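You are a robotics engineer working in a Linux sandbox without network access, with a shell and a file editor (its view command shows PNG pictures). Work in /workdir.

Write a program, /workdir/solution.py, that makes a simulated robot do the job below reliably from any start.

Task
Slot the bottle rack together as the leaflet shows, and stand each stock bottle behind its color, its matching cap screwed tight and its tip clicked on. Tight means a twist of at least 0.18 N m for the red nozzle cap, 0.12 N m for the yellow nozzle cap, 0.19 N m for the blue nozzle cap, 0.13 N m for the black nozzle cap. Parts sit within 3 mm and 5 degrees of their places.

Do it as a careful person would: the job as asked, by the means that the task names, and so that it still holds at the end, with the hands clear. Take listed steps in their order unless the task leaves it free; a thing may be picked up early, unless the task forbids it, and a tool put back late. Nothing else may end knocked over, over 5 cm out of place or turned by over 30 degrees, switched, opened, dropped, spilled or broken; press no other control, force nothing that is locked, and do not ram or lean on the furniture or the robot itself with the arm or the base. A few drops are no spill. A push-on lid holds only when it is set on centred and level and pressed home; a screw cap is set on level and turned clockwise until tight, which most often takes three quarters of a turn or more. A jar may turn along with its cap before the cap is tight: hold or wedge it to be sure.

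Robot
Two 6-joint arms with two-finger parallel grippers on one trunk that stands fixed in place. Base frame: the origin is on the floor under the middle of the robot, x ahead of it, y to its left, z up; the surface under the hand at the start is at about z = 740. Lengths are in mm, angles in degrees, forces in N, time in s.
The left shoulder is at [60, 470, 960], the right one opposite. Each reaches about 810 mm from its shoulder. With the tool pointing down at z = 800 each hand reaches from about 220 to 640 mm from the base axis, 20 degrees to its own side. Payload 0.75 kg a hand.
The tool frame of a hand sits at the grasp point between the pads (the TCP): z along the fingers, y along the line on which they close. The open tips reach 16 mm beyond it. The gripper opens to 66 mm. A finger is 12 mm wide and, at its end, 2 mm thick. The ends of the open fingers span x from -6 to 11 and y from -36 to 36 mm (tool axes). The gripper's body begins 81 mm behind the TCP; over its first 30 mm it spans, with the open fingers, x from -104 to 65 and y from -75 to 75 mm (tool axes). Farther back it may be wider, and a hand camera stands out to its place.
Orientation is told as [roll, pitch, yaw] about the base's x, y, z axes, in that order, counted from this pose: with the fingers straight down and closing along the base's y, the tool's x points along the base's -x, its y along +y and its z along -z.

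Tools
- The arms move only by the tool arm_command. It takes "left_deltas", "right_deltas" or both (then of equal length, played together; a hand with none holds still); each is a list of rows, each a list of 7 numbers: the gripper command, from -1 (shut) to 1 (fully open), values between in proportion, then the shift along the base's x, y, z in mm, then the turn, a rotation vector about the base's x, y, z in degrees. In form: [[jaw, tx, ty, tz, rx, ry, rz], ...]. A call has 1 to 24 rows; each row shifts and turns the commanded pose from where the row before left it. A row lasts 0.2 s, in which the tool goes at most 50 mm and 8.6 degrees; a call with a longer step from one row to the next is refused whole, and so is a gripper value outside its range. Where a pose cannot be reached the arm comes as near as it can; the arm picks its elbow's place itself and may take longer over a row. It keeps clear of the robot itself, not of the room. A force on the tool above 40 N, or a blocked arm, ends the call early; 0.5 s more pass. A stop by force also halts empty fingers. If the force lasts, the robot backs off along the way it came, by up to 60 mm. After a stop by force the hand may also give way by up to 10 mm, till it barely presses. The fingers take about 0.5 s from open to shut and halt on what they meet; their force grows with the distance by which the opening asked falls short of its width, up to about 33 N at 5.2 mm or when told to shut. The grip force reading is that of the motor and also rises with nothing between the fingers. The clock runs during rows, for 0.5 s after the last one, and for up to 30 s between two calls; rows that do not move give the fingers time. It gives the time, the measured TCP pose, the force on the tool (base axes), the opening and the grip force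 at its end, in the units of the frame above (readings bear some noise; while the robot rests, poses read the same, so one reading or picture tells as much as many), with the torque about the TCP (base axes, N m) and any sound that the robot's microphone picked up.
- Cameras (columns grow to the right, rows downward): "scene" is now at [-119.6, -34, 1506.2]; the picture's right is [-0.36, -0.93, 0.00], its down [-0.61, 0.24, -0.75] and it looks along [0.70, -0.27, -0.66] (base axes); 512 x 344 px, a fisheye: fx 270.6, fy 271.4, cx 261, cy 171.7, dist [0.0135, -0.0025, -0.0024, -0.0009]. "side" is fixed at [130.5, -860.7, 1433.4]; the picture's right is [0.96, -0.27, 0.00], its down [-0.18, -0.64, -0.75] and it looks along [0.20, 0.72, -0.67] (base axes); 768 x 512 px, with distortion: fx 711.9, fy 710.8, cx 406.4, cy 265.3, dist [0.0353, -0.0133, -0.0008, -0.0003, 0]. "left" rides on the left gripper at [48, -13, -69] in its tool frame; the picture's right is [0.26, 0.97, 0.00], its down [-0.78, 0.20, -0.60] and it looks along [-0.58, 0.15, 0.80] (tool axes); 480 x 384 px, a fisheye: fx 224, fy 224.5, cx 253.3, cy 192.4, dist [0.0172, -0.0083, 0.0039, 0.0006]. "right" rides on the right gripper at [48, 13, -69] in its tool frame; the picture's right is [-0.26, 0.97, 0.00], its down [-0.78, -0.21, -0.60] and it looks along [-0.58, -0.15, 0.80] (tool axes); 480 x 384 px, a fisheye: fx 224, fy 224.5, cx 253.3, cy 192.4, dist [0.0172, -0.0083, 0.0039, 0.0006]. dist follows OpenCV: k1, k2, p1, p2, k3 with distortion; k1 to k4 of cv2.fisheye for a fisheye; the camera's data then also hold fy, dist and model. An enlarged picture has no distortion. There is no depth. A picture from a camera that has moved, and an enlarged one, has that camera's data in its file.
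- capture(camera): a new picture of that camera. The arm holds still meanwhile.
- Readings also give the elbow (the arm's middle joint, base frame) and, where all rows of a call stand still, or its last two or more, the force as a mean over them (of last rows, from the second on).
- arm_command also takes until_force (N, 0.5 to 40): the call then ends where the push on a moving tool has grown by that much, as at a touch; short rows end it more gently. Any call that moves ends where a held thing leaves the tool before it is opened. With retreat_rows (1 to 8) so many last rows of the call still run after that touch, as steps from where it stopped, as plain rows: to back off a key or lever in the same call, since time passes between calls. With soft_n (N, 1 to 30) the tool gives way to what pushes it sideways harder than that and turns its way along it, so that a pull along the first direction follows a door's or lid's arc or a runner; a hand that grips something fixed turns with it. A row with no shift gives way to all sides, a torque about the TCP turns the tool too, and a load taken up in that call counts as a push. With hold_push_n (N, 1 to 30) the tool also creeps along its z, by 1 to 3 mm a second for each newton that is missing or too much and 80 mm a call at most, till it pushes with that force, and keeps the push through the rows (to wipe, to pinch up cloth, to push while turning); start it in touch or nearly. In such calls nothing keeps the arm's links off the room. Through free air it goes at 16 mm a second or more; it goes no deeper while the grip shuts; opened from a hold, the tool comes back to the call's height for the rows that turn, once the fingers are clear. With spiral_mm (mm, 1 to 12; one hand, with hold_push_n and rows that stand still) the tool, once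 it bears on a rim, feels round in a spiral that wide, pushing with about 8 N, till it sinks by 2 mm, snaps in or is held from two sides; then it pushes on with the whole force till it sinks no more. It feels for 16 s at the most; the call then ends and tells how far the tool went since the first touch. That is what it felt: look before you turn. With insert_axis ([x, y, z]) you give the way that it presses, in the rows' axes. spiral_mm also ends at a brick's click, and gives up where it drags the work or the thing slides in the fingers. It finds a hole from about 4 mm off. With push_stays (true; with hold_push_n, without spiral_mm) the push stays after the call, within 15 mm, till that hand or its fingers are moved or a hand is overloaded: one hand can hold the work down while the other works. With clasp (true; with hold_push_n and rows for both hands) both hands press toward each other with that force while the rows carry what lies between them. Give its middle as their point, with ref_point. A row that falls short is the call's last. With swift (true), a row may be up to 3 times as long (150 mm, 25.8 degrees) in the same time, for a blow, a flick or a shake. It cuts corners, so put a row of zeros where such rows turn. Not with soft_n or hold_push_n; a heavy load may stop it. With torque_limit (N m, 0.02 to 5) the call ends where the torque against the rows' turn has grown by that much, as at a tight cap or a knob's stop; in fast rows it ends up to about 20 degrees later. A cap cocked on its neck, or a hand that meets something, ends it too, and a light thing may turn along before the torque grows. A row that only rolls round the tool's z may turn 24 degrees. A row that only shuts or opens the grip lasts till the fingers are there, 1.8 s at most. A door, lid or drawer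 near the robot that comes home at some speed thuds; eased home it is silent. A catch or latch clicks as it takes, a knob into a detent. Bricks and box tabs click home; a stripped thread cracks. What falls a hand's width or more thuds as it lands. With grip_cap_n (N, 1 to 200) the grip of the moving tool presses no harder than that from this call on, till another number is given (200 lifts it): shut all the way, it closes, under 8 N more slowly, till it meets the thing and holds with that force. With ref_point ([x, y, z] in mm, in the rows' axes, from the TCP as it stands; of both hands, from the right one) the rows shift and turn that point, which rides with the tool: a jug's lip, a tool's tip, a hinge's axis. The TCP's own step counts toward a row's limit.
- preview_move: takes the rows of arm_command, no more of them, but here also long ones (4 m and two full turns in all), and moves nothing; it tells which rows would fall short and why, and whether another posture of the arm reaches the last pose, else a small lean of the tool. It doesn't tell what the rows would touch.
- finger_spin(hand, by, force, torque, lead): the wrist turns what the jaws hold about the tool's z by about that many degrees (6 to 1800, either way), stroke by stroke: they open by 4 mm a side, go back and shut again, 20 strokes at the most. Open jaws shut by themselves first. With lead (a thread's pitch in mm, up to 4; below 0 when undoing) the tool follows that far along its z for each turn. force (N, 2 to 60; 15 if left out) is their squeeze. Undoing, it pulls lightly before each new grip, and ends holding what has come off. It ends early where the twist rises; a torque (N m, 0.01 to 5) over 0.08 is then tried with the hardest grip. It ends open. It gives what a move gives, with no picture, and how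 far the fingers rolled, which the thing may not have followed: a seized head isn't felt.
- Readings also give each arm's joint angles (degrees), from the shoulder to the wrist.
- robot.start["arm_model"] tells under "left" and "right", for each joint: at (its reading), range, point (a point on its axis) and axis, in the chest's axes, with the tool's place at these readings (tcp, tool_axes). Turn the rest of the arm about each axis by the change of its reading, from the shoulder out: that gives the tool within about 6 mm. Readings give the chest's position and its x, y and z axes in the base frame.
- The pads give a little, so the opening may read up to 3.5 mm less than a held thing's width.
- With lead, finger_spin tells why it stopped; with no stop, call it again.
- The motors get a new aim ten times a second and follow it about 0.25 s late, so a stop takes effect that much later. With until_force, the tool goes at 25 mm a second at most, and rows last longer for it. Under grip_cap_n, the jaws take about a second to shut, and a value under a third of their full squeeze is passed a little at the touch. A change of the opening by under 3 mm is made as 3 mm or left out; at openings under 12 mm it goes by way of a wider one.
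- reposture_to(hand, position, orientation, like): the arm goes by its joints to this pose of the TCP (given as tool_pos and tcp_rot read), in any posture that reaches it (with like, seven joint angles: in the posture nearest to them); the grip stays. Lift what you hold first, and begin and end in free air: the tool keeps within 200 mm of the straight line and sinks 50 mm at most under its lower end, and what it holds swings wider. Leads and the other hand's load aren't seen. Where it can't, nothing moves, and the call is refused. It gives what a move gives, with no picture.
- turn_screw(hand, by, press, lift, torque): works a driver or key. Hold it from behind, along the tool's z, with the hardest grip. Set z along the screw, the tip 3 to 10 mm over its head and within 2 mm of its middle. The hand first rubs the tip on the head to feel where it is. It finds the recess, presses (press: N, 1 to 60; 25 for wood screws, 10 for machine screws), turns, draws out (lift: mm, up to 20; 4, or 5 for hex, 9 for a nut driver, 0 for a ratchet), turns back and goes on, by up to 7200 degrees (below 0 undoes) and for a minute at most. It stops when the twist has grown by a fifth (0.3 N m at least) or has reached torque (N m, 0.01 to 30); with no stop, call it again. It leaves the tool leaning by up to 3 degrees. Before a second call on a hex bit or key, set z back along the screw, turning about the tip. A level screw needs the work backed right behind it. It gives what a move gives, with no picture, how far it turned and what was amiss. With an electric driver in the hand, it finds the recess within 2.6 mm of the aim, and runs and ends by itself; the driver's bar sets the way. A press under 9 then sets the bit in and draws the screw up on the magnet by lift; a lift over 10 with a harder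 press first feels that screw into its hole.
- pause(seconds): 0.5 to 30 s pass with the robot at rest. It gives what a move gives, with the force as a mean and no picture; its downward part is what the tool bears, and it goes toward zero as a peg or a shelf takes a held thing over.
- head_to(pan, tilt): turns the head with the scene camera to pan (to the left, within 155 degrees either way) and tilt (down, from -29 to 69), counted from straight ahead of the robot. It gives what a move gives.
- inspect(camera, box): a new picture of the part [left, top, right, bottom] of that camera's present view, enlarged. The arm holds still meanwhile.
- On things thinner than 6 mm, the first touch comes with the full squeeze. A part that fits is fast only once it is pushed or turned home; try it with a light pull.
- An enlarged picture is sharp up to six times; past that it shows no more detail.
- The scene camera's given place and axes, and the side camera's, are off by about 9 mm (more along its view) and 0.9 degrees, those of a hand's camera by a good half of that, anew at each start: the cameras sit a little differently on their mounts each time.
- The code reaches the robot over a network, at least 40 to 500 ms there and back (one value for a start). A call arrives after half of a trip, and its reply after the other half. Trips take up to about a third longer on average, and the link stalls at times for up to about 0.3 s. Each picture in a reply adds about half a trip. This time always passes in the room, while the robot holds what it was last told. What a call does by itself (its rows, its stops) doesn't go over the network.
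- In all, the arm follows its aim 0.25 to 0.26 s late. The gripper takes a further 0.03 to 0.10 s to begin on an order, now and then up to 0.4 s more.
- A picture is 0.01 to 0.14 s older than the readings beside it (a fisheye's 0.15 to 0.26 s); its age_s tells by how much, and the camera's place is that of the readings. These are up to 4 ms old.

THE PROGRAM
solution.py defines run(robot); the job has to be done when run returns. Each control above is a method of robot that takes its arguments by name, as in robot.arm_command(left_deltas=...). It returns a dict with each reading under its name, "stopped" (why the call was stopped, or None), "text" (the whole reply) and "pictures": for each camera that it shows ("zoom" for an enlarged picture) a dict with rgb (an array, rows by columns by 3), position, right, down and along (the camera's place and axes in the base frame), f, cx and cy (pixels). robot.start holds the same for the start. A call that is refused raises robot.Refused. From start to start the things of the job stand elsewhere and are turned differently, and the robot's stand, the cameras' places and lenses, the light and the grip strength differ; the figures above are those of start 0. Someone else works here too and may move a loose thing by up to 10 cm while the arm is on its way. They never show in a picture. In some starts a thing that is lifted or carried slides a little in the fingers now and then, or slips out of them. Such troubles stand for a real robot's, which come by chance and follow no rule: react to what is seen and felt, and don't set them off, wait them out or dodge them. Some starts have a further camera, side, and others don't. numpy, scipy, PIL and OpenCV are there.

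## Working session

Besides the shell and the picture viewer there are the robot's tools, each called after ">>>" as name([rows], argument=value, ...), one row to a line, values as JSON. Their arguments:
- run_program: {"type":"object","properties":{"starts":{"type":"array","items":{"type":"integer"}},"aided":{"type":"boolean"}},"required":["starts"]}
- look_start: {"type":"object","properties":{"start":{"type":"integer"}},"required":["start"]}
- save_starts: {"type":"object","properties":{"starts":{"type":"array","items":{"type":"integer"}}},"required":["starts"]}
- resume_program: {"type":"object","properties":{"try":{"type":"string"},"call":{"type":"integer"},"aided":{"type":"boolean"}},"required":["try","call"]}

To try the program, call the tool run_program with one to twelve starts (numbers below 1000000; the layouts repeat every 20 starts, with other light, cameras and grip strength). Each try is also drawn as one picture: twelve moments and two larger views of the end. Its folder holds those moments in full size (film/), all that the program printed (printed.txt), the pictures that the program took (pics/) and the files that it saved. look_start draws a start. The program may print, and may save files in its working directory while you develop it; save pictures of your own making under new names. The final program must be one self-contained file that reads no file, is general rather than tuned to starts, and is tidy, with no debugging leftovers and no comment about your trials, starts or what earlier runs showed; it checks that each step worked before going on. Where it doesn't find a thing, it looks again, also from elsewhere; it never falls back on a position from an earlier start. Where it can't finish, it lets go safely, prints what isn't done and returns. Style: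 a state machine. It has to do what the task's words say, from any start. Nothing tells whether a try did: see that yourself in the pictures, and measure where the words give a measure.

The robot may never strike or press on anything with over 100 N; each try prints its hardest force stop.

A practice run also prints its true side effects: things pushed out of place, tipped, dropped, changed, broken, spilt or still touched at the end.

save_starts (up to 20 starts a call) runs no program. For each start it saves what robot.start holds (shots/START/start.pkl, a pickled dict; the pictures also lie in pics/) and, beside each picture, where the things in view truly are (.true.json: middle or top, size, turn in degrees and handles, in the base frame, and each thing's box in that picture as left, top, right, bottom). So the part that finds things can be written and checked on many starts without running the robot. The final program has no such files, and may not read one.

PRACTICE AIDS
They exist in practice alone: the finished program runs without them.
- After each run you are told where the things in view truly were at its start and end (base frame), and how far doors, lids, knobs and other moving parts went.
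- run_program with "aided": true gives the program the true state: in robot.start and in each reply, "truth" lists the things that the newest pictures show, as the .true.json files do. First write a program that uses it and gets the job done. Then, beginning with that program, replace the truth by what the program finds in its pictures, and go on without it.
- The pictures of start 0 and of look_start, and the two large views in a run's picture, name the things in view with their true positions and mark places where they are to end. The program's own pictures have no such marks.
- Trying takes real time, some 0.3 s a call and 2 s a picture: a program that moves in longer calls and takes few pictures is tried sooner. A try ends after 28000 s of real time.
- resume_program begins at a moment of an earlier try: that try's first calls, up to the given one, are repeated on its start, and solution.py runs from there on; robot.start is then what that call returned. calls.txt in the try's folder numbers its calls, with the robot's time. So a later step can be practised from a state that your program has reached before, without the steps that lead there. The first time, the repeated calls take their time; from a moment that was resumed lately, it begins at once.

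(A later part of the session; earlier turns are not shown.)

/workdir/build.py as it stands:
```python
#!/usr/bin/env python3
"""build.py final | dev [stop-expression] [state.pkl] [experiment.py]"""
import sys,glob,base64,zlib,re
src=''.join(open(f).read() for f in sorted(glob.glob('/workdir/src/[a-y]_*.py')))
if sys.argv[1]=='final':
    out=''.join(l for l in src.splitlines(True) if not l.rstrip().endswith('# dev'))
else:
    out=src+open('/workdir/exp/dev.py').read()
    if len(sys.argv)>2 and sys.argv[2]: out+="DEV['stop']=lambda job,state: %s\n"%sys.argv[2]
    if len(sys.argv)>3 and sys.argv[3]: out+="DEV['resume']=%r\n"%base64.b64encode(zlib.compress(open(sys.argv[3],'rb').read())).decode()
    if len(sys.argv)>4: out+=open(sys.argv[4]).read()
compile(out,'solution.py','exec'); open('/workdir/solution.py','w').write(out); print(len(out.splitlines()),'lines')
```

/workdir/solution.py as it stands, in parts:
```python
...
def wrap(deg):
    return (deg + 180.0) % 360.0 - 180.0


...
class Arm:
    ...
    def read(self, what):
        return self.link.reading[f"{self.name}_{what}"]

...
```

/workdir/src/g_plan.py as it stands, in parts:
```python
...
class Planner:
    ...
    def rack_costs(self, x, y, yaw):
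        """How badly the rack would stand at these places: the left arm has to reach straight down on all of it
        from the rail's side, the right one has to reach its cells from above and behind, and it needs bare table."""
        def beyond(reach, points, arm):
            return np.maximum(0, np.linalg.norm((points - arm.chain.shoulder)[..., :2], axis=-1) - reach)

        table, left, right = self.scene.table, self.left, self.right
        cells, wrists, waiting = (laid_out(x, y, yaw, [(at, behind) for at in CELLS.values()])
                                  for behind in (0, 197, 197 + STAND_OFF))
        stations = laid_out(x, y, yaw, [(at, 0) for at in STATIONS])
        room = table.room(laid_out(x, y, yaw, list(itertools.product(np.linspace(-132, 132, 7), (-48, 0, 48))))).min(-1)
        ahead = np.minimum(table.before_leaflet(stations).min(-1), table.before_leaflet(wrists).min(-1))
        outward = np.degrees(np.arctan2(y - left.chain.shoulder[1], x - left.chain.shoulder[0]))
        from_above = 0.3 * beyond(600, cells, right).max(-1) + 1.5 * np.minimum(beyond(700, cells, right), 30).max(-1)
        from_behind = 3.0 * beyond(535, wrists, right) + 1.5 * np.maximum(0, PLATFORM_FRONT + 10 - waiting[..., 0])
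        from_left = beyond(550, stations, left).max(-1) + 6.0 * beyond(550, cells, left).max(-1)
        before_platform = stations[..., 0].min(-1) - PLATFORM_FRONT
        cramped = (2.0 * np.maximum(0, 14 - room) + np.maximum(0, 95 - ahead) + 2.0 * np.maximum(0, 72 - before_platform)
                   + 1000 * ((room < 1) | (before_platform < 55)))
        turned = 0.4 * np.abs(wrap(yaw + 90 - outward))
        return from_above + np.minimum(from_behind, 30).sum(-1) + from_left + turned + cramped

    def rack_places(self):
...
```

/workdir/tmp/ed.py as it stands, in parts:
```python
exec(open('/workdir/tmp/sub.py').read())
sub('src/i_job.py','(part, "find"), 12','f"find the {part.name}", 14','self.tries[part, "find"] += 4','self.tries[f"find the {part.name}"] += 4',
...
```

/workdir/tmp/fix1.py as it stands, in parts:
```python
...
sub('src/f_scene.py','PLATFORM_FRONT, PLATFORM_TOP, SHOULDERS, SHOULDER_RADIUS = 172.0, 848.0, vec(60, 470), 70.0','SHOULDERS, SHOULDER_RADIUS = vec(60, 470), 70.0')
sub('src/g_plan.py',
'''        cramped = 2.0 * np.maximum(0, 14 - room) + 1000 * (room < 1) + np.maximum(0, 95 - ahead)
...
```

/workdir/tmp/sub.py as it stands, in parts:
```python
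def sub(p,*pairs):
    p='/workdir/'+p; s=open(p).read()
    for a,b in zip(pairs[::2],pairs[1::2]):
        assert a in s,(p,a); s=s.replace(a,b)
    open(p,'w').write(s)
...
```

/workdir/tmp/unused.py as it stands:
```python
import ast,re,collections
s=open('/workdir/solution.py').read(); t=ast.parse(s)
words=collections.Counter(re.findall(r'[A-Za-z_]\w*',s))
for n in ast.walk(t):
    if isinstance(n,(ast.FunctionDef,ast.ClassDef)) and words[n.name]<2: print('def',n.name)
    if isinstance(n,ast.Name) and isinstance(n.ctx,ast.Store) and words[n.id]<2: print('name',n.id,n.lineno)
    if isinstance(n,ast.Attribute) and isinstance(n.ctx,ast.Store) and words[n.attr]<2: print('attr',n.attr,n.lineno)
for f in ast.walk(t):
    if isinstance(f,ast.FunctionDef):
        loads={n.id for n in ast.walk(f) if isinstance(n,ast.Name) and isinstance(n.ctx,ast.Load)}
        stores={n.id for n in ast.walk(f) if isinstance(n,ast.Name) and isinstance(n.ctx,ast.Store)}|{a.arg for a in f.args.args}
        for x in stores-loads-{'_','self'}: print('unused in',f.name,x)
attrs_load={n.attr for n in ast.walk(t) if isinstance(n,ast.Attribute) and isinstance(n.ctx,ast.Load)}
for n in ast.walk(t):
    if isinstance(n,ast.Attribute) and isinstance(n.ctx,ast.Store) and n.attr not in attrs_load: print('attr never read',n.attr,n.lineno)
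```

```bash
cd /workdir && export OMP_NUM_THREADS=1 OPENBLAS_NUM_THREADS=1 && python - <<'E'
exec(open('tmp/sub.py').read())
sub('src/g_plan.py','''        cramped = (2.0 * np.maximum(0, 14 - room) + np.maximum(0, 95 - ahead) + 2.0 * np.maximum(0, 72 - before_platform)
                   + 1000 * ((room < 1) | (before_platform < 55)))
        turned = 0.4 * np.abs(wrap(yaw + 90 - outward))
        return from_above + np.minimum(from_behind, 30).sum(-1) + from_left + turned + cramped
''','''        cramped = 2.0 * np.maximum(0, 14 - room) + np.maximum(0, 95 - ahead) + 2.0 * np.maximum(0, 72 - before_platform)
        barred = 1000 * ((room < 1) | (before_platform < 55))
        turned = 0.4 * np.abs(wrap(yaw + 90 - outward))
        return from_above + np.minimum(from_behind, 30).sum(-1) + from_left + turned + cramped + barred
''')
E
./build.py final && awk 'length>120{print FILENAME": "FNR}' solution.py; python tmp/unused.py; ./build.py dev; cat exp/dev.py | head -120
```

```text
2800 lines
def choose
def shift_rack
def check
def recover
def finish
unused in outline eye
unused in camera view
2931 lines


import pickle, time, io, base64, zlib, traceback
np.set_printoptions(precision=2, suppress=True, linewidth=220)
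DEV = dict(calls=0, n=0, clock=0, log=None, resume=None, stop=None, sounds=[])
def note(*a):
    if DEV['log'] is None: DEV['log'] = open('log.txt', 'w')
    print('[%d %.0f]' % (DEV['calls'], DEV['clock']), *a, file=DEV['log'], flush=True)
def heard(link, control, reply):
    DEV['calls'] += 1; DEV['clock'] = reply.get('clock', DEV['clock'])
    DEV['truth'] = reply.get('truth') or DEV.get('truth')
    extra = {k: v for k, v in reply.items() if not k.startswith(('left', 'right', 'chest', 'head', 'clock', 'text', 'pictures', 'truth', 'stops so far')) and v}
    if extra: note('   REPLY', control, extra)
    lines = [l for l in reply.get('text', '').split('\n') if any(w in l.lower() for w in ('click', 'thud', 'crack', 'sound', 'heard', 'short'))]
    if lines: note('   TEXT', lines)
def dev_overlay(view, camera, bodies, k=2):
    im = cv2.resize(view.rgb[:, :, ::-1], None, fx=k, fy=k, interpolation=cv2.INTER_CUBIC)
    for i, b in enumerate(bodies):
        if b.spread is None: continue
        e = visible_edges(view, camera, bodies, i)
        if not len(e['local']): continue
        uv = view.project(apply(inv(camera) @ b.T, e['local']))
        sc, pl = edge_evidence(view, uv, e, 3); ok = ((sc > 0.1) & (abs(pl) < 1.5)).any(1)
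        for (u, v), o in zip((uv + .5) * k - .5, ok): cv2.circle(im, (int(round(u)), int(round(v))), 1, (0, 255, 0) if o else (255, 0, 255), -1)
    return im
def seen(scene, arm, view, best, expected, chain, fits):
    camera, bodies, free, slid = best
    s = ' | '.join('%s %.2f/%d %s' % (t.name, b.agreement, b.seen, deviation(expected @ inv(camera) @ b.T, t.T).round(1)) for t, b in zip(chain, free))
    if arm.held: s += ' | HELD %.2f/%d %s' % (free[-1].agreement, free[-1].seen, deviation(arm.eye() @ inv(camera) @ free[-1].T, arm.first_grip).round(1)) + ' SLID' * slid
    note('  look', s, [round(matched(f[2])) for f in fits])
    cv2.imwrite('o%04d.jpg' % DEV['calls'], dev_overlay(view, camera, bodies), [cv2.IMWRITE_JPEG_QUALITY, 85])
def truths():
    t = DEV.get('truth') or []
    return t.get('things', t) if isinstance(t, dict) else t
def compare(scene, arm, chain):
    """held thing's middle relative to the host: estimate minus truth, in the rack's axes"""
    if not (truths() and arm.held and chain): return
    def true(thing, at):
        c = [vec(*x['centre']) for x in truths() if x.get('centre') and thing.kind in x['name'].split() and (not thing.colour or thing.colour in x['name'])]
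        c = [p for p in c if np.linalg.norm(p - at) < 25]
        return min(c, key=lambda p: np.linalg.norm(p - at)) if c else None
    a, b = apply(arm.load, arm.held.shape.middle), chain[-1].middle
    A, B = true(arm.held, a), true(chain[-1], b)
    if A is not None and B is not None:
        first = apply(arm.tool() @ arm.first_grip, arm.held.shape.middle)
        note('  BIAS', arm.held.kind, (((a - b) - (A - B)) @ scene.base.T[:3, :3]).round(1), (((first - b) - (A - B)) @ scene.base.T[:3, :3]).round(1))
def audit(job, colour):
    t = {x['name']: x for x in truths()}
    b, r = t.get('bottle rack base'), t.get(colour + ' stock bottle')
    if b and r:
        B = job.scene.base.T; yaw = b['yaw'] + 180 * round(wrap(heading(B[:3, 0]) - b['yaw']) / 180)
        note('  TRUE', colour, ((vec(*r['centre']) - b['centre']) @ rot_z(yaw) - (CELLS[colour], 0, 34)).round(1))
def moved(arm, before, old, aims, path, way, touching):
    with open('moves.pkl', 'ab') as f: pickle.dump((DEV['calls'], arm.name, arm.held and arm.held.kind, touching, before, old, np.array(aims), path[-1], arm.q, arm.drift.copy(), way), f)
def plain(job):
    T = job.scene.things; ix = lambda t: None if t is None else T.index(t)
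    things = [dict(own=t.own, resting=t.resting, host=ix(t.host), seat=t.seat, last_seen=t.last_seen, fast=t.fast) for t in T]
    arms = [dict({k: v for k, v in a.__dict__.items() if k not in ('link', 'chain', 'held', 'fitting')}, held=ix(a.held)) for a in job.hands.arms]
    tb = job.scene.table
    return dict(things=things, arms=arms, head=(job.head.error, job.head.cast), table=tb and (np.packbits(tb.bare), tb.bare.shape, tb.far), part=ix(job.part),
                arm=job.arm and job.arm.name, step=job.step and (job.step.title, [ix(p) for p in job.step.parts], ix(job.step.host), job.step.seat),
                tries=dict(job.tries), doubtful=[ix(t) for t in job.doubtful], calls=DEV['calls'], start=DEV['start'])
def restore(job, d):
    T = job.scene.things; th = lambda i: None if i is None else T[i]
    for t, s in zip(T, d['things']):
        t.__dict__.update(s); t.host = th(s['host'])
        if t.host: t.host.riders.append(t)
    for a, s in zip(job.hands.arms, d['arms']): a.__dict__.update(s); a.held = th(s['held']); a.first_grip = s.get('first_grip', s.get('grip'))
    job.head.error, job.head.cast = d['head']
    if d['table']:
        tb = job.scene.table = Table.__new__(Table); bits, shape, tb.far = d['table']
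        tb.bare = np.unpackbits(bits)[:shape[0] * shape[1]].reshape(shape) > 0
        tb.space = tb.CELL * (cv2.distanceTransform(np.pad(tb.bare, 1).astype(np.uint8), cv2.DIST_L2, 5)[1:-1, 1:-1] - 0.5)
    job.part = th(d['part']); job.arm = d['arm'] and getattr(job.hands, d['arm']); job.tries.update(d.get('tries', {'surveyed': 1})); job.doubtful = {T[i] for i in d['doubtful']}
    if d['step']: job.step = Step(d['step'][0], [T[i] for i in d['step'][1]], th(d['step'][2]), pose((0, 0, TIGHT_CAP)) if d['step'][3] is None else d['step'][3])
    DEV['calls'] = d['calls']
class Enough(Exception): pass
def checkpoint(job, state):
    note('STATE', state.name, job.step.title if job.step and state.name != 'CHOOSE' else '', job.trouble if state.name == 'RECOVER' else '')
    if state.name != 'RECOVER': pickle.dump((state.name, plain(job)), open('state_%04d.pkl' % DEV['calls'], 'wb'))
    if DEV['stop'] and DEV['stop'](job, state): raise Enough
def slim(start):
    out = {k: v for k, v in start.items() if k not in ('truth', 'pictures', 'text')}
    out['pictures'] = {k: dict(p, rgb=p['rgb'][::8, ::8].copy()) for k, p in start['pictures'].items() if k != 'side'}
    return out
def develop(robot):
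    state = State.SURVEY
    if DEV['resume']:
        class Proxy:
            def __getattr__(s, k): return getattr(robot, k)
        here = np.r_[robot.start['left_tool_pos'], robot.start['right_tool_pos']]
        name, d = pickle.loads(zlib.decompress(base64.b64decode(DEV['resume'])))
        p = Proxy(); p.start = DEV['start'] = d['start']; job = Job(p); job.link.reading = robot.start; restore(job, d); state = State[name]
    else:
        DEV['start'] = slim(robot.start); job = Job(robot)
    try: experiment(job, state) if 'experiment' in globals() else job.run(state)
    except Enough: pass
    except Exception: note(traceback.format_exc()); print(traceback.format_exc()[-600:])
    note('END')
Thing.peg=None
```

>>> run_program(starts=[269,279,283,301,304,307,310,312,313,316,318,323], aided=true)

```text
start 269: the program ran to its end; ended at 1535 s after 1032 calls; force stops 0; side effects: none; picture: runs/050_start269/film.png
truly, at the start (base frame, mm): bottle rack base middle [381.0, 169.0, 771.0], turned 145.0 degrees; labeled front rail middle [387.0, 586.0, 773.0], turned 6.0 degrees; slotted divider middle [320.0, 508.0, 774.0], turned -84.0 degrees; slotted divider middle [326.0, 454.0, 774.0], turned -84.0 degrees; slotted divider middle [332.0, 399.0, 774.0], turned -84.0 degrees; slotted divider middle [472.0, 499.0, 774.0], turned -84.0 degrees; slotted divider middle [478.0, 445.0, 774.0], turned -84.0 degrees; red stock bottle middle [508.0, -93.0, 801.0], turned -93.0 degrees; yellow stock bottle middle [423.0, -88.0, 801.0], turned -93.0 degrees; blue stock bottle middle [488.0, -205.0, 801.0], turned -57.0 degrees; black stock bottle middle [418.0, -188.0, 801.0], turned -93.0 degrees; red nozzle cap middle [327.0, -104.0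, 765.0], turned -93.0 degrees; red nozzle tip middle [242.0, -220.0, 757.0], turned -93.0 degrees; yellow nozzle cap middle [322.0, -224.0, 765.0], turned -93.0 degrees; yellow nozzle tip middle [245.0, -160.0, 757.0], turned -93.0 degrees; blue nozzle cap middle [330.0, -44.0, 765.0], turned -93.0 degrees
truly, at the end (base frame, mm): bottle rack base middle [372.0, 122.0, 771.0], turned 173.0 degrees; labeled front rail middle [376.0, 151.0, 777.0], turned 173.0 degrees; slotted divider middle [316.0, 130.0, 775.0], turned 173.0 degrees; slotted divider middle [372.0, 123.0, 775.0], turned 173.0 degrees; slotted divider middle [486.0, 109.0, 775.0], turned 173.0 degrees; slotted divider middle [259.0, 137.0, 775.0], turned 173.0 degrees; slotted divider middle [429.0, 116.0, 775.0], turned 173.0 degrees; red stock bottle middle [458.0, 113.0, 805.0], turned 73.0 degrees; yellow stock bottle middle [400.0, 119.0, 805.0], turned -127.0 degrees; blue stock bottle middle [344.0, 126.0, 805.0], turned 63.0 degrees; black stock bottle middle [288.0, 131.0, 805.0], turned -43.0 degrees; red nozzle cap middle [458.0, 113.0, 864.0], turned 84.0 degrees; red nozzle tip middle [458.0, 113.0, 875.0], turned 127.0 degrees; yellow nozzle cap middle [400.0, 119.0, 864.0], turned -139.0 degrees; yellow nozzle tip middle [400.0, 119.0, 875.0], turned 125.0 degrees; blue nozzle cap middle [344.0, 126.0, 864.0], turned 56.0 degrees
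The rack is together and filled.

start 279: the program ran to its end; ended at 2351 s after 1213 calls; force stops 0; side effects: none; picture: runs/050_start279/film.png
truly, at the start (base frame, mm): bottle rack base middle [478.0, 159.0, 771.0], turned -73.0 degrees; labeled front rail middle [428.0, 566.0, 773.0], turned 5.0 degrees; slotted divider middle [360.0, 489.0, 774.0], turned -85.0 degrees; slotted divider middle [365.0, 434.0, 774.0], turned -85.0 degrees; slotted divider middle [370.0, 380.0, 774.0], turned -85.0 degrees; slotted divider middle [511.0, 478.0, 774.0], turned -85.0 degrees; slotted divider middle [516.0, 424.0, 774.0], turned -85.0 degrees; red stock bottle middle [543.0, -165.0, 801.0], turned -91.0 degrees; yellow stock bottle middle [458.0, -164.0, 801.0], turned -91.0 degrees; blue stock bottle middle [541.0, -265.0, 801.0], turned -91.0 degrees; black stock bottle middle [456.0, -264.0, 801.0], turned -91.0 degrees; red nozzle cap middle [368.0, -165.0, 765.0], turned 59.0 degrees; red nozzle tip middle [281.0, -301.0, 757.0], turned -91.0 degrees; yellow nozzle cap middle [361.0, -302.0, 765.0], turned -91.0 degrees; yellow nozzle tip middle [291.0, -235.0, 754.0], turned 87.0 degrees; blue nozzle cap middle [374.0, -105.0, 765.0], turned 33.0 degrees
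truly, at the end (base frame, mm): bottle rack base middle [369.0, 121.0, 771.0], turned 173.0 degrees; labeled front rail middle [372.0, 150.0, 777.0], turned 173.0 degrees; slotted divider middle [312.0, 128.0, 775.0], turned 173.0 degrees; slotted divider middle [369.0, 122.0, 775.0], turned 173.0 degrees; slotted divider middle [482.0, 108.0, 775.0], turned 173.0 degrees; slotted divider middle [256.0, 135.0, 775.0], turned 173.0 degrees; slotted divider middle [426.0, 115.0, 775.0], turned 173.0 degrees; red stock bottle middle [453.0, 113.0, 805.0], turned 73.0 degrees; yellow stock bottle middle [398.0, 118.0, 805.0], turned 30.0 degrees; blue stock bottle middle [343.0, 125.0, 805.0], turned 40.0 degrees; black stock bottle middle [284.0, 131.0, 805.0], turned -28.0 degrees; red nozzle cap middle [453.0, 113.0, 864.0], turned -3.0 degrees; red nozzle tip middle [453.0, 113.0, 875.0], turned 124.0 degrees; yellow nozzle cap middle [398.0, 118.0, 864.0], turned -60.0 degrees; yellow nozzle tip middle [398.0, 118.0, 875.0], turned -111.0 degrees; blue nozzle cap middle [343.0, 125.0, 864.0], turned -151.0 degrees
Trouble: the base is not where it was
The rack is together and filled.

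start 283: the program ran to its end; ended at 1786 s after 1038 calls; force stops 0; side effects: none; picture: runs/050_start283/film.png
truly, at the start (base frame, mm): bottle rack base middle [333.0, 15.0, 771.0], turned -142.0 degrees; labeled front rail middle [381.0, 473.0, 773.0], turned -5.0 degrees; slotted divider middle [300.0, 410.0, 774.0], turned -95.0 degrees; slotted divider middle [295.0, 355.0, 774.0], turned -95.0 degrees; slotted divider middle [290.0, 300.0, 774.0], turned -95.0 degrees; slotted divider middle [447.0, 371.0, 774.0], turned -95.0 degrees; slotted divider middle [442.0, 316.0, 774.0], turned -95.0 degrees; red stock bottle middle [515.0, -280.0, 801.0], turned -95.0 degrees; yellow stock bottle middle [431.0, -272.0, 801.0], turned -95.0 degrees; blue stock bottle middle [506.0, -380.0, 801.0], turned -95.0 degrees; black stock bottle middle [421.0, -372.0, 801.0], turned -95.0 degrees; red nozzle cap middle [334.0, -283.0, 765.0], turned -95.0 degrees; red nozzle tip middle [242.0, -408.0, 754.0], turned -166.0 degrees; yellow nozzle cap middle [323.0, -403.0, 765.0], turned -95.0 degrees; yellow nozzle tip middle [249.0, -335.0, 757.0], turned -95.0 degrees; blue nozzle cap middle [340.0, -223.0, 765.0], turned -95.0 degrees
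truly, at the end (base frame, mm): bottle rack base middle [344.0, 4.0, 771.0], turned -151.0 degrees; labeled front rail middle [330.0, 30.0, 777.0], turned -151.0 degrees; slotted divider middle [244.0, -51.0, 775.0], turned -151.0 degrees; slotted divider middle [344.0, 5.0, 775.0], turned -151.0 degrees; slotted divider middle [394.0, 32.0, 775.0], turned -151.0 degrees; slotted divider middle [294.0, -23.0, 775.0], turned -151.0 degrees; slotted divider middle [443.0, 60.0, 775.0], turned -151.0 degrees; red stock bottle middle [419.0, 46.0, 805.0], turned 36.0 degrees; yellow stock bottle middle [370.0, 17.0, 805.0], turned 161.0 degrees; blue stock bottle middle [320.0, -10.0, 805.0], turned -172.0 degrees; black stock bottle middle [270.0, -38.0, 805.0], turned -174.0 degrees; red nozzle cap middle [419.0, 46.0, 864.0], turned -137.0 degrees; red nozzle tip middle [419.0, 46.0, 875.0], turned -63.0 degrees; yellow nozzle cap middle [370.0, 17.0, 864.0], turned -57.0 degrees; yellow nozzle tip middle [370.0, 17.0, 875.0], turned 142.0 degrees; blue nozzle cap middle [320.0, -10.0, 864.0], turned 61.0 degrees
Trouble: the divider can't be taken as it lies
The rack is together and filled.

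start 301: the program ran to its end; ended at 1527 s after 1015 calls; force stops 0; side effects: none; picture: runs/050_start301/film.png
truly, at the start (base frame, mm): bottle rack base middle [468.0, 47.0, 771.0], turned 89.0 degrees; labeled front rail middle [453.0, 477.0, 773.0], turned -11.0 degrees; slotted divider middle [367.0, 422.0, 774.0], turned -101.0 degrees; slotted divider middle [356.0, 368.0, 774.0], turned -101.0 degrees; slotted divider middle [346.0, 314.0, 774.0], turned -101.0 degrees; slotted divider middle [509.0, 370.0, 774.0], turned -101.0 degrees; slotted divider middle [499.0, 315.0, 774.0], turned -101.0 degrees; red stock bottle middle [565.0, -193.0, 801.0], turned -86.0 degrees; yellow stock bottle middle [481.0, -199.0, 801.0], turned -86.0 degrees; blue stock bottle middle [573.0, -292.0, 801.0], turned -86.0 degrees; black stock bottle middle [477.0, -307.0, 801.0], turned -119.0 degrees; red nozzle cap middle [394.0, -219.0, 765.0], turned -69.0 degrees; red nozzle tip middle [316.0, -351.0, 757.0], turned -86.0 degrees; yellow nozzle cap middle [396.0, -345.0, 765.0], turned -86.0 degrees; yellow nozzle tip middle [312.0, -291.0, 757.0], turned -86.0 degrees; blue nozzle cap middle [383.0, -165.0, 765.0], turned -86.0 degrees
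truly, at the end (base frame, mm): bottle rack base middle [379.0, 108.0, 771.0], turned 172.0 degrees; labeled front rail middle [382.0, 137.0, 777.0], turned 172.0 degrees; slotted divider middle [322.0, 116.0, 775.0], turned 172.0 degrees; slotted divider middle [379.0, 108.0, 775.0], turned 173.0 degrees; slotted divider middle [435.0, 101.0, 775.0], turned 172.0 degrees; slotted divider middle [266.0, 123.0, 775.0], turned 173.0 degrees; slotted divider middle [492.0, 93.0, 775.0], turned 172.0 degrees; red stock bottle middle [464.0, 97.0, 805.0], turned -163.0 degrees; yellow stock bottle middle [408.0, 105.0, 805.0], turned -113.0 degrees; blue stock bottle middle [349.0, 112.0, 805.0], turned -115.0 degrees; black stock bottle middle [293.0, 119.0, 805.0], turned -47.0 degrees; red nozzle cap middle [464.0, 97.0, 864.0], turned -53.0 degrees; red nozzle tip middle [464.0, 97.0, 875.0], turned 172.0 degrees; yellow nozzle cap middle [408.0, 105.0, 864.0], turned -53.0 degrees; yellow nozzle tip middle [408.0, 105.0, 875.0], turned 143.0 degrees; blue nozzle cap middle [349.0, 112.0, 864.0], turned -63.0 degrees
Trouble: the divider's notch does not catch the wall
Trouble: the blue cap is not where it was
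The rack is together and filled.

start 304: the program ran to its end; ended at 2138 s after 1286 calls; force stops 0; side effects: none; picture: runs/050_start304/film.png
truly, at the start (base frame, mm): bottle rack base middle [518.0, 90.0, 771.0], turned 152.0 degrees; labeled front rail middle [578.0, 542.0, 773.0], turned 3.0 degrees; slotted divider middle [507.0, 467.0, 774.0], turned -87.0 degrees; slotted divider middle [511.0, 412.0, 774.0], turned -87.0 degrees; slotted divider middle [514.0, 357.0, 774.0], turned -87.0 degrees; slotted divider middle [658.0, 451.0, 774.0], turned -87.0 degrees; slotted divider middle [662.0, 396.0, 774.0], turned -87.0 degrees; red stock bottle middle [668.0, -185.0, 801.0], turned -90.0 degrees; yellow stock bottle middle [583.0, -185.0, 801.0], turned -90.0 degrees; blue stock bottle middle [668.0, -285.0, 801.0], turned -90.0 degrees; black stock bottle middle [584.0, -269.0, 801.0], turned -130.0 degrees; red nozzle cap middle [488.0, -205.0, 765.0], turned -90.0 degrees; red nozzle tip middle [408.0, -325.0, 757.0], turned -90.0 degrees; yellow nozzle cap middle [495.0, -313.0, 765.0], turned 100.0 degrees; yellow nozzle tip middle [408.0, -265.0, 757.0], turned -90.0 degrees; blue nozzle cap middle [488.0, -145.0, 765.0], turned -90.0 degrees
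truly, at the end (base frame, mm): bottle rack base middle [461.0, 90.0, 771.0], turned -134.0 degrees; labeled front rail middle [440.0, 110.0, 777.0], turned -134.0 degrees; slotted divider middle [421.0, 49.0, 775.0], turned -134.0 degrees; slotted divider middle [501.0, 131.0, 775.0], turned -134.0 degrees; slotted divider middle [540.0, 172.0, 775.0], turned -134.0 degrees; slotted divider middle [382.0, 8.0, 775.0], turned -134.0 degrees; slotted divider middle [461.0, 90.0, 775.0], turned -134.0 degrees; red stock bottle middle [521.0, 150.0, 805.0], turned 110.0 degrees; yellow stock bottle middle [480.0, 110.0, 805.0], turned -161.0 degrees; blue stock bottle middle [441.0, 71.0, 805.0], turned 78.0 degrees; black stock bottle middle [401.0, 30.0, 805.0], turned 148.0 degrees; red nozzle cap middle [521.0, 150.0, 864.0], turned 141.0 degrees; red nozzle tip middle [521.0, 150.0, 875.0], turned -29.0 degrees; yellow nozzle cap middle [480.0, 110.0, 864.0], turned 118.0 degrees; yellow nozzle tip middle [480.0, 110.0, 875.0], turned 106.0 degrees; blue nozzle cap middle [441.0, 71.0, 864.0], turned -128.0 degrees
Trouble: the divider's notch does not catch the wall
The rack is together and filled.

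start 307: the program ran to its end; ended at 1403 s after 956 calls; force stops 0; side effects: none; picture: runs/050_start307/film.png
truly, at the start (base frame, mm): bottle rack base middle [393.0, 174.0, 771.0], turned 62.0 degrees; labeled front rail middle [443.0, 595.0, 773.0], turned 0.0 degrees; slotted divider middle [368.0, 524.0, 774.0], turned -90.0 degrees; slotted divider middle [368.0, 469.0, 774.0], turned -90.0 degrees; slotted divider middle [368.0, 414.0, 774.0], turned -90.0 degrees; slotted divider middle [518.0, 500.0, 774.0], turned -90.0 degrees; slotted divider middle [518.0, 445.0, 774.0], turned -90.0 degrees; red stock bottle middle [551.0, -151.0, 801.0], turned -90.0 degrees; yellow stock bottle middle [466.0, -150.0, 801.0], turned -90.0 degrees; blue stock bottle middle [557.0, -237.0, 801.0], turned 46.0 degrees; black stock bottle middle [466.0, -250.0, 801.0], turned -90.0 degrees; red nozzle cap middle [356.0, -157.0, 765.0], turned 89.0 degrees; red nozzle tip middle [290.0, -289.0, 757.0], turned -90.0 degrees; yellow nozzle cap middle [370.0, -290.0, 765.0], turned -90.0 degrees; yellow nozzle tip middle [291.0, -229.0, 757.0], turned -90.0 degrees; blue nozzle cap middle [372.0, -110.0, 765.0], turned -90.0 degrees
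truly, at the end (base frame, mm): bottle rack base middle [368.0, 124.0, 771.0], turned 174.0 degrees; labeled front rail middle [371.0, 153.0, 777.0], turned 174.0 degrees; slotted divider middle [311.0, 131.0, 775.0], turned 174.0 degrees; slotted divider middle [368.0, 124.0, 775.0], turned 174.0 degrees; slotted divider middle [482.0, 112.0, 775.0], turned 174.0 degrees; slotted divider middle [255.0, 137.0, 775.0], turned 174.0 degrees; slotted divider middle [425.0, 118.0, 775.0], turned 174.0 degrees; red stock bottle middle [452.0, 116.0, 805.0], turned 98.0 degrees; yellow stock bottle middle [396.0, 121.0, 805.0], turned -114.0 degrees; blue stock bottle middle [339.0, 127.0, 805.0], turned -119.0 degrees; black stock bottle middle [283.0, 133.0, 805.0], turned -33.0 degrees; red nozzle cap middle [452.0, 116.0, 864.0], turned 25.0 degrees; red nozzle tip middle [452.0, 116.0, 875.0], turned 143.0 degrees; yellow nozzle cap middle [396.0, 121.0, 864.0], turned -66.0 degrees; yellow nozzle tip middle [396.0, 121.0, 875.0], turned 143.0 degrees; blue nozzle cap middle [339.0, 127.0, 864.0], turned -69.0 degrees
The rack is together and filled.

start 310: the program ran to its end; ended at 1783 s after 1158 calls; force stops 0; side effects: none; picture: runs/050_start310/film.png
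truly, at the start (base frame, mm): bottle rack base middle [439.0, 71.0, 771.0], turned 65.0 degrees; labeled front rail middle [431.0, 537.0, 773.0], turned 4.0 degrees; slotted divider middle [360.0, 462.0, 774.0], turned -86.0 degrees; slotted divider middle [364.0, 407.0, 774.0], turned -86.0 degrees; slotted divider middle [368.0, 352.0, 774.0], turned -86.0 degrees; slotted divider middle [512.0, 447.0, 774.0], turned -86.0 degrees; slotted divider middle [515.0, 392.0, 774.0], turned -86.0 degrees; red stock bottle middle [562.0, -184.0, 801.0], turned -84.0 degrees; yellow stock bottle middle [461.0, -202.0, 801.0], turned -58.0 degrees; blue stock bottle middle [571.0, -284.0, 801.0], turned -84.0 degrees; black stock bottle middle [487.0, -292.0, 801.0], turned -84.0 degrees; red nozzle cap middle [385.0, -222.0, 765.0], turned -84.0 degrees; red nozzle tip middle [317.0, -366.0, 754.0], turned -93.0 degrees; yellow nozzle cap middle [396.0, -341.0, 765.0], turned -84.0 degrees; yellow nozzle tip middle [318.0, -272.0, 754.0], turned 119.0 degrees; blue nozzle cap middle [362.0, -154.0, 765.0], turned -28.0 degrees
truly, at the end (base frame, mm): bottle rack base middle [373.0, 120.0, 771.0], turned 172.0 degrees; labeled front rail middle [377.0, 149.0, 777.0], turned 172.0 degrees; slotted divider middle [316.0, 129.0, 775.0], turned 172.0 degrees; slotted divider middle [373.0, 121.0, 775.0], turned 172.0 degrees; slotted divider middle [486.0, 104.0, 775.0], turned 172.0 degrees; slotted divider middle [260.0, 137.0, 775.0], turned 172.0 degrees; slotted divider middle [429.0, 112.0, 775.0], turned 172.0 degrees; red stock bottle middle [458.0, 110.0, 805.0], turned -113.0 degrees; yellow stock bottle middle [400.0, 118.0, 805.0], turned 5.0 degrees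; blue stock bottle middle [345.0, 124.0, 805.0], turned 158.0 degrees; black stock bottle middle [288.0, 133.0, 805.0], turned -38.0 degrees; red nozzle cap middle [458.0, 110.0, 864.0], turned -68.0 degrees; red nozzle tip middle [458.0, 110.0, 875.0], turned -112.0 degrees; yellow nozzle cap middle [400.0, 118.0, 864.0], turned 21.0 degrees; yellow nozzle tip middle [400.0, 118.0, 875.0], turned -144.0 degrees; blue nozzle cap middle [345.0, 124.0, 864.0], turned 5.0 degrees
The rack is together and filled.

start 312: the program ran to its end; ended at 1537 s after 1058 calls; force stops 0; side effects: none; picture: runs/050_start312/film.png
truly, at the start (base frame, mm): bottle rack base middle [456.0, 69.0, 771.0], turned -118.0 degrees; labeled front rail middle [436.0, 495.0, 773.0], turned 0.0 degrees; slotted divider middle [362.0, 425.0, 774.0], turned -90.0 degrees; slotted divider middle [362.0, 370.0, 774.0], turned -90.0 degrees; slotted divider middle [362.0, 315.0, 774.0], turned -90.0 degrees; slotted divider middle [512.0, 401.0, 774.0], turned -90.0 degrees; slotted divider middle [512.0, 346.0, 774.0], turned -90.0 degrees; red stock bottle middle [546.0, -178.0, 801.0], turned -90.0 degrees; yellow stock bottle middle [461.0, -178.0, 801.0], turned -90.0 degrees; blue stock bottle middle [547.0, -278.0, 801.0], turned -90.0 degrees; black stock bottle middle [443.0, -282.0, 801.0], turned 95.0 degrees; red nozzle cap middle [367.0, -198.0, 765.0], turned -90.0 degrees; red nozzle tip middle [287.0, -318.0, 757.0], turned -90.0 degrees; yellow nozzle cap middle [367.0, -318.0, 765.0], turned -90.0 degrees; yellow nozzle tip middle [287.0, -258.0, 757.0], turned -90.0 degrees; blue nozzle cap middle [375.0, -125.0, 765.0], turned -121.0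 degrees
truly, at the end (base frame, mm): bottle rack base middle [378.0, 116.0, 771.0], turned 172.0 degrees; labeled front rail middle [382.0, 145.0, 777.0], turned 172.0 degrees; slotted divider middle [322.0, 124.0, 775.0], turned 172.0 degrees; slotted divider middle [378.0, 116.0, 775.0], turned 173.0 degrees; slotted divider middle [491.0, 101.0, 775.0], turned 173.0 degrees; slotted divider middle [265.0, 131.0, 775.0], turned 173.0 degrees; slotted divider middle [435.0, 109.0, 775.0], turned 173.0 degrees; red stock bottle middle [463.0, 106.0, 805.0], turned 95.0 degrees; yellow stock bottle middle [407.0, 113.0, 805.0], turned -101.0 degrees; blue stock bottle middle [350.0, 121.0, 805.0], turned -114.0 degrees; black stock bottle middle [294.0, 126.0, 805.0], turned 164.0 degrees; red nozzle cap middle [463.0, 106.0, 864.0], turned -84.0 degrees; red nozzle tip middle [463.0, 106.0, 875.0], turned 75.0 degrees; yellow nozzle cap middle [407.0, 113.0, 864.0], turned -50.0 degrees; yellow nozzle tip middle [407.0, 113.0, 875.0], turned 60.0 degrees; blue nozzle cap middle [350.0, 121.0, 864.0], turned -112.0 degrees
The rack is together and filled.

start 313: the program ran to its end; ended at 2023 s after 1086 calls; force stops 0; side effects: none; picture: runs/050_start313/film.png
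truly, at the start (base frame, mm): bottle rack base middle [344.0, -10.0, 771.0], turned 37.0 degrees; labeled front rail middle [375.0, 411.0, 773.0], turned -2.0 degrees; slotted divider middle [298.0, 344.0, 774.0], turned -92.0 degrees; slotted divider middle [296.0, 289.0, 774.0], turned -92.0 degrees; slotted divider middle [294.0, 234.0, 774.0], turned -92.0 degrees; slotted divider middle [447.0, 314.0, 774.0], turned -92.0 degrees; slotted divider middle [445.0, 259.0, 774.0], turned -92.0 degrees; red stock bottle middle [510.0, -235.0, 801.0], turned -88.0 degrees; yellow stock bottle middle [425.0, -239.0, 801.0], turned -88.0 degrees; blue stock bottle middle [514.0, -335.0, 801.0], turned -88.0 degrees; black stock bottle middle [429.0, -339.0, 801.0], turned -88.0 degrees; red nozzle cap middle [331.0, -262.0, 765.0], turned -88.0 degrees; red nozzle tip middle [255.0, -385.0, 757.0], turned -88.0 degrees; yellow nozzle cap middle [335.0, -382.0, 765.0], turned -88.0 degrees; yellow nozzle tip middle [253.0, -325.0, 757.0], turned -88.0 degrees; blue nozzle cap middle [329.0, -202.0, 765.0], turned -88.0 degrees
truly, at the end (base frame, mm): bottle rack base middle [369.0, 92.0, 771.0], turned -179.0 degrees; labeled front rail middle [369.0, 121.0, 777.0], turned -179.0 degrees; slotted divider middle [312.0, 91.0, 775.0], turned -179.0 degrees; slotted divider middle [369.0, 92.0, 775.0], turned -180.0 degrees; slotted divider middle [426.0, 93.0, 775.0], turned -179.0 degrees; slotted divider middle [255.0, 91.0, 775.0], turned -179.0 degrees; slotted divider middle [483.0, 93.0, 775.0], turned -179.0 degrees; red stock bottle middle [453.0, 94.0, 805.0], turned -79.0 degrees; yellow stock bottle middle [397.0, 92.0, 805.0], turned 9.0 degrees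; blue stock bottle middle [340.0, 90.0, 805.0], turned 16.0 degrees; black stock bottle middle [283.0, 91.0, 805.0], turned -150.0 degrees; red nozzle cap middle [453.0, 94.0, 864.0], turned -62.0 degrees; red nozzle tip middle [453.0, 94.0, 875.0], turned -163.0 degrees; yellow nozzle cap middle [397.0, 92.0, 864.0], turned -33.0 degrees; yellow nozzle tip middle [397.0, 92.0, 875.0], turned 168.0 degrees; blue nozzle cap middle [340.0, 90.0, 864.0], turned -89.0 degrees
The rack is together and filled.

start 316: the program ran to its end; ended at 1988 s after 1087 calls; force stops 0; side effects: none; picture: runs/050_start316/film.png
truly, at the start (base frame, mm): bottle rack base middle [425.0, 158.0, 771.0], turned -141.0 degrees; labeled front rail middle [421.0, 511.0, 773.0], turned 0.0 degrees; slotted divider middle [345.0, 441.0, 774.0], turned -90.0 degrees; slotted divider middle [345.0, 386.0, 774.0], turned -90.0 degrees; slotted divider middle [345.0, 331.0, 774.0], turned -90.0 degrees; slotted divider middle [495.0, 415.0, 774.0], turned -90.0 degrees; slotted divider middle [495.0, 360.0, 774.0], turned -90.0 degrees; red stock bottle middle [564.0, -109.0, 801.0], turned -85.0 degrees; yellow stock bottle middle [479.0, -116.0, 801.0], turned -85.0 degrees; blue stock bottle middle [587.0, -193.0, 801.0], turned -146.0 degrees; black stock bottle middle [487.0, -215.0, 801.0], turned -85.0 degrees; red nozzle cap middle [386.0, -143.0, 765.0], turned -85.0 degrees; red nozzle tip middle [331.0, -244.0, 754.0], turned 40.0 degrees; yellow nozzle cap middle [400.0, -253.0, 765.0], turned -169.0 degrees; yellow nozzle tip middle [311.0, -209.0, 757.0], turned -85.0 degrees; blue nozzle cap middle [373.0, -71.0, 765.0], turned -61.0 degrees
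truly, at the end (base frame, mm): bottle rack base middle [371.0, 121.0, 771.0], turned 172.0 degrees; labeled front rail middle [375.0, 150.0, 777.0], turned 172.0 degrees; slotted divider middle [315.0, 129.0, 775.0], turned 172.0 degrees; slotted divider middle [372.0, 122.0, 775.0], turned 172.0 degrees; slotted divider middle [428.0, 114.0, 775.0], turned 172.0 degrees; slotted divider middle [259.0, 137.0, 775.0], turned 172.0 degrees; slotted divider middle [484.0, 106.0, 775.0], turned 172.0 degrees; red stock bottle middle [453.0, 108.0, 805.0], turned -172.0 degrees; yellow stock bottle middle [400.0, 117.0, 805.0], turned -128.0 degrees; blue stock bottle middle [345.0, 124.0, 805.0], turned 61.0 degrees; black stock bottle middle [285.0, 133.0, 805.0], turned -7.0 degrees; red nozzle cap middle [453.0, 108.0, 864.0], turned -76.0 degrees; red nozzle tip middle [453.0, 108.0, 875.0], turned -110.0 degrees; yellow nozzle cap middle [400.0, 117.0, 864.0], turned 144.0 degrees; yellow nozzle tip middle [400.0, 117.0, 875.0], turned 131.0 degrees; blue nozzle cap middle [345.0, 124.0, 864.0], turned 86.0 degrees
Trouble: the base is not where it was
Trouble: the base is not where it was
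Trouble: the base is not where it was
Trouble: the base is not where it was
Not done: click the blue tip on; click the black tip on

start 318: the program ran to its end; ended at 1875 s after 995 calls; force stops 0; side effects: none; picture: runs/050_start318/film.png
truly, at the start (base frame, mm): bottle rack base middle [470.0, 64.0, 771.0], turned 82.0 degrees; labeled front rail middle [451.0, 461.0, 773.0], turned 2.0 degrees; slotted divider middle [378.0, 389.0, 774.0], turned -88.0 degrees; slotted divider middle [380.0, 334.0, 774.0], turned -88.0 degrees; slotted divider middle [382.0, 279.0, 774.0], turned -88.0 degrees; slotted divider middle [529.0, 369.0, 774.0], turned -88.0 degrees; slotted divider middle [531.0, 314.0, 774.0], turned -88.0 degrees; red stock bottle middle [559.0, -209.0, 801.0], turned -84.0 degrees; yellow stock bottle middle [474.0, -218.0, 801.0], turned -84.0 degrees; blue stock bottle middle [569.0, -309.0, 801.0], turned -84.0 degrees; black stock bottle middle [484.0, -317.0, 801.0], turned -84.0 degrees; red nozzle cap middle [382.0, -247.0, 765.0], turned -84.0 degrees; red nozzle tip middle [323.0, -384.0, 754.0], turned -135.0 degrees; yellow nozzle cap middle [393.0, -367.0, 765.0], turned -84.0 degrees; yellow nozzle tip middle [308.0, -315.0, 757.0], turned -84.0 degrees; blue nozzle cap middle [386.0, -192.0, 765.0], turned -54.0 degrees
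truly, at the end (base frame, mm): bottle rack base middle [375.0, 116.0, 771.0], turned 172.0 degrees; labeled front rail middle [379.0, 144.0, 777.0], turned 172.0 degrees; slotted divider middle [318.0, 124.0, 775.0], turned 172.0 degrees; slotted divider middle [431.0, 108.0, 775.0], turned 172.0 degrees; slotted divider middle [488.0, 100.0, 775.0], turned 172.0 degrees; slotted divider middle [262.0, 132.0, 775.0], turned 172.0 degrees; slotted divider middle [375.0, 116.0, 775.0], turned 172.0 degrees; red stock bottle middle [460.0, 104.0, 805.0], turned -115.0 degrees; yellow stock bottle middle [402.0, 111.0, 805.0], turned -90.0 degrees; blue stock bottle middle [345.0, 119.0, 805.0], turned -102.0 degrees; black stock bottle middle [291.0, 127.0, 805.0], turned -5.0 degrees; red nozzle cap middle [460.0, 104.0, 864.0], turned -63.0 degrees; red nozzle tip middle [460.0, 104.0, 875.0], turned -86.0 degrees; yellow nozzle cap middle [402.0, 111.0, 864.0], turned -52.0 degrees; yellow nozzle tip middle [402.0, 111.0, 875.0], turned 158.0 degrees; blue nozzle cap middle [345.0, 119.0, 864.0], turned -33.0 degrees
The rack is together and filled.

start 323: the program ran to its end; ended at 1511 s after 1046 calls; force stops 0; side effects: none; picture: runs/050_start323/film.png
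truly, at the start (base frame, mm): bottle rack base middle [333.0, 15.0, 771.0], turned -142.0 degrees; labeled front rail middle [381.0, 473.0, 773.0], turned -5.0 degrees; slotted divider middle [300.0, 410.0, 774.0], turned -95.0 degrees; slotted divider middle [295.0, 355.0, 774.0], turned -95.0 degrees; slotted divider middle [290.0, 300.0, 774.0], turned -95.0 degrees; slotted divider middle [447.0, 371.0, 774.0], turned -95.0 degrees; slotted divider middle [442.0, 316.0, 774.0], turned -95.0 degrees; red stock bottle middle [515.0, -280.0, 801.0], turned -95.0 degrees; yellow stock bottle middle [431.0, -272.0, 801.0], turned -95.0 degrees; blue stock bottle middle [506.0, -380.0, 801.0], turned -95.0 degrees; black stock bottle middle [421.0, -372.0, 801.0], turned -95.0 degrees; red nozzle cap middle [334.0, -283.0, 765.0], turned -95.0 degrees; red nozzle tip middle [242.0, -408.0, 754.0], turned -166.0 degrees; yellow nozzle cap middle [323.0, -403.0, 765.0], turned -95.0 degrees; yellow nozzle tip middle [249.0, -335.0, 757.0], turned -95.0 degrees; blue nozzle cap middle [340.0, -223.0, 765.0], turned -95.0 degrees
truly, at the end (base frame, mm): bottle rack base middle [342.0, 14.0, 771.0], turned -151.0 degrees; labeled front rail middle [329.0, 39.0, 777.0], turned -151.0 degrees; slotted divider middle [242.0, -41.0, 775.0], turned -151.0 degrees; slotted divider middle [342.0, 14.0, 775.0], turned -151.0 degrees; slotted divider middle [392.0, 41.0, 775.0], turned -151.0 degrees; slotted divider middle [292.0, -13.0, 775.0], turned -151.0 degrees; slotted divider middle [442.0, 69.0, 775.0], turned -151.0 degrees; red stock bottle middle [417.0, 55.0, 805.0], turned 32.0 degrees; yellow stock bottle middle [367.0, 29.0, 805.0], turned 173.0 degrees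; blue stock bottle middle [316.0, 1.0, 805.0], turned -174.0 degrees; black stock bottle middle [269.0, -27.0, 805.0], turned -169.0 degrees; red nozzle cap middle [417.0, 55.0, 864.0], turned -80.0 degrees; red nozzle tip middle [417.0, 55.0, 875.0], turned -89.0 degrees; yellow nozzle cap middle [367.0, 29.0, 864.0], turned -44.0 degrees; yellow nozzle tip middle [367.0, 29.0, 875.0], turned 139.0 degrees; blue nozzle cap middle [316.0, 1.0, 864.0], turned 68.0 degrees
The rack is together and filled.
```

```bash
cd /workdir && grep -n "STATE" runs/050_start316/log.txt | tail -32 | cut -c1-160
```

```text
592:[917 1665] STATE CHECK click the red tip on 
595:[918 1665] STATE CHOOSE  
596:[918 1665] STATE EXAMINE click the yellow tip on 
599:[921 1670] STATE CHOOSE  
600:[921 1670] STATE TAKE click the yellow tip on 
605:[934 1693] STATE FIT click the yellow tip on 
619:[954 1727] STATE CHECK click the yellow tip on 
622:[955 1727] STATE CHOOSE  
623:[955 1727] STATE EXAMINE click the blue tip on 
627:[958 1731] STATE CHOOSE  
628:[958 1731] STATE TAKE click the blue tip on 
634:[969 1756] STATE PUT_ASIDE click the blue tip on 
637:[978 1768] STATE CHOOSE  
638:[978 1768] STATE TAKE click the blue tip on 
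644:[992 1802] STATE FIT click the blue tip on 
646:[994 1808] STATE RECOVER click the blue tip on the base is not where it was
647:[996 1812] STATE PUT_ASIDE click the blue tip on 
650:[1005 1829] STATE CHOOSE  
651:[1005 1829] STATE TAKE click the blue tip on 
657:[1021 1854] STATE FIT click the blue tip on 
659:[1023 1860] STATE RECOVER click the blue tip on the base is not where it was
660:[1025 1865] STATE PUT_ASIDE click the blue tip on 
663:[1034 1882] STATE CHOOSE  
664:[1034 1882] STATE TAKE click the blue tip on 
670:[1046 1902] STATE FIT click the blue tip on 
672:[1048 1908] STATE RECOVER click the blue tip on the base is not where it was
673:[1050 1913] STATE PUT_ASIDE click the blue tip on 
676:[1059 1930] STATE CHOOSE  
677:[1059 1930] STATE TAKE click the blue tip on 
683:[1072 1951] STATE FIT click the blue tip on 
685:[1074 1957] STATE RECOVER click the blue tip on the base is not where it was
686:[1076 1962] STATE FINISH click the blue tip on 
```

```bash
cd /workdir && grep -n "STATE" runs/050_start279/log.txt | grep -n -A12 -B3 RECOVER | cut -c1-160; echo; grep "STATE" runs/050_start283/log.txt | grep -A6 -B3 RECOVER | cut -c1-160
```

```text
85-602:[940 1841] STATE CHOOSE  
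86-603:[940 1841] STATE TAKE click the yellow tip on 
87-609:[958 1882] STATE FIT click the yellow tip on 
88:612:[960 1888] STATE RECOVER click the yellow tip on the base is not where it was
89-613:[962 1893] STATE PUT_ASIDE click the yellow tip on 
90-616:[971 1911] STATE CHOOSE  
91-617:[971 1911] STATE TAKE click the yellow tip on 
92-623:[982 1931] STATE FIT click the yellow tip on 
93-638:[1001 1968] STATE CHECK click the yellow tip on 
94-641:[1002 1968] STATE CHOOSE  
95-642:[1002 1968] STATE EXAMINE click the blue tip on 
96-645:[1007 1982] STATE CHOOSE  
97-646:[1007 1982] STATE TAKE click the blue tip on 
98-651:[1017 2004] STATE FIT click the blue tip on 
99-662:[1036 2040] STATE CHECK click the blue tip on 
100-665:[1037 2040] STATE CHOOSE  

[217 440] STATE CHECK slot in divider 4 
[218 440] STATE CHOOSE  
[218 440] STATE TAKE slot in divider 5 
[218 440] STATE RECOVER slot in divider 5 the divider can't be taken as it lies
[221 446] STATE CHOOSE  
[221 446] STATE FIND slot in divider 5 
[223 450] STATE EXAMINE slot in divider 5 
[226 456] STATE CHOOSE  
[226 456] STATE TAKE slot in divider 5 
[234 474] STATE FIT slot in divider 5 
```

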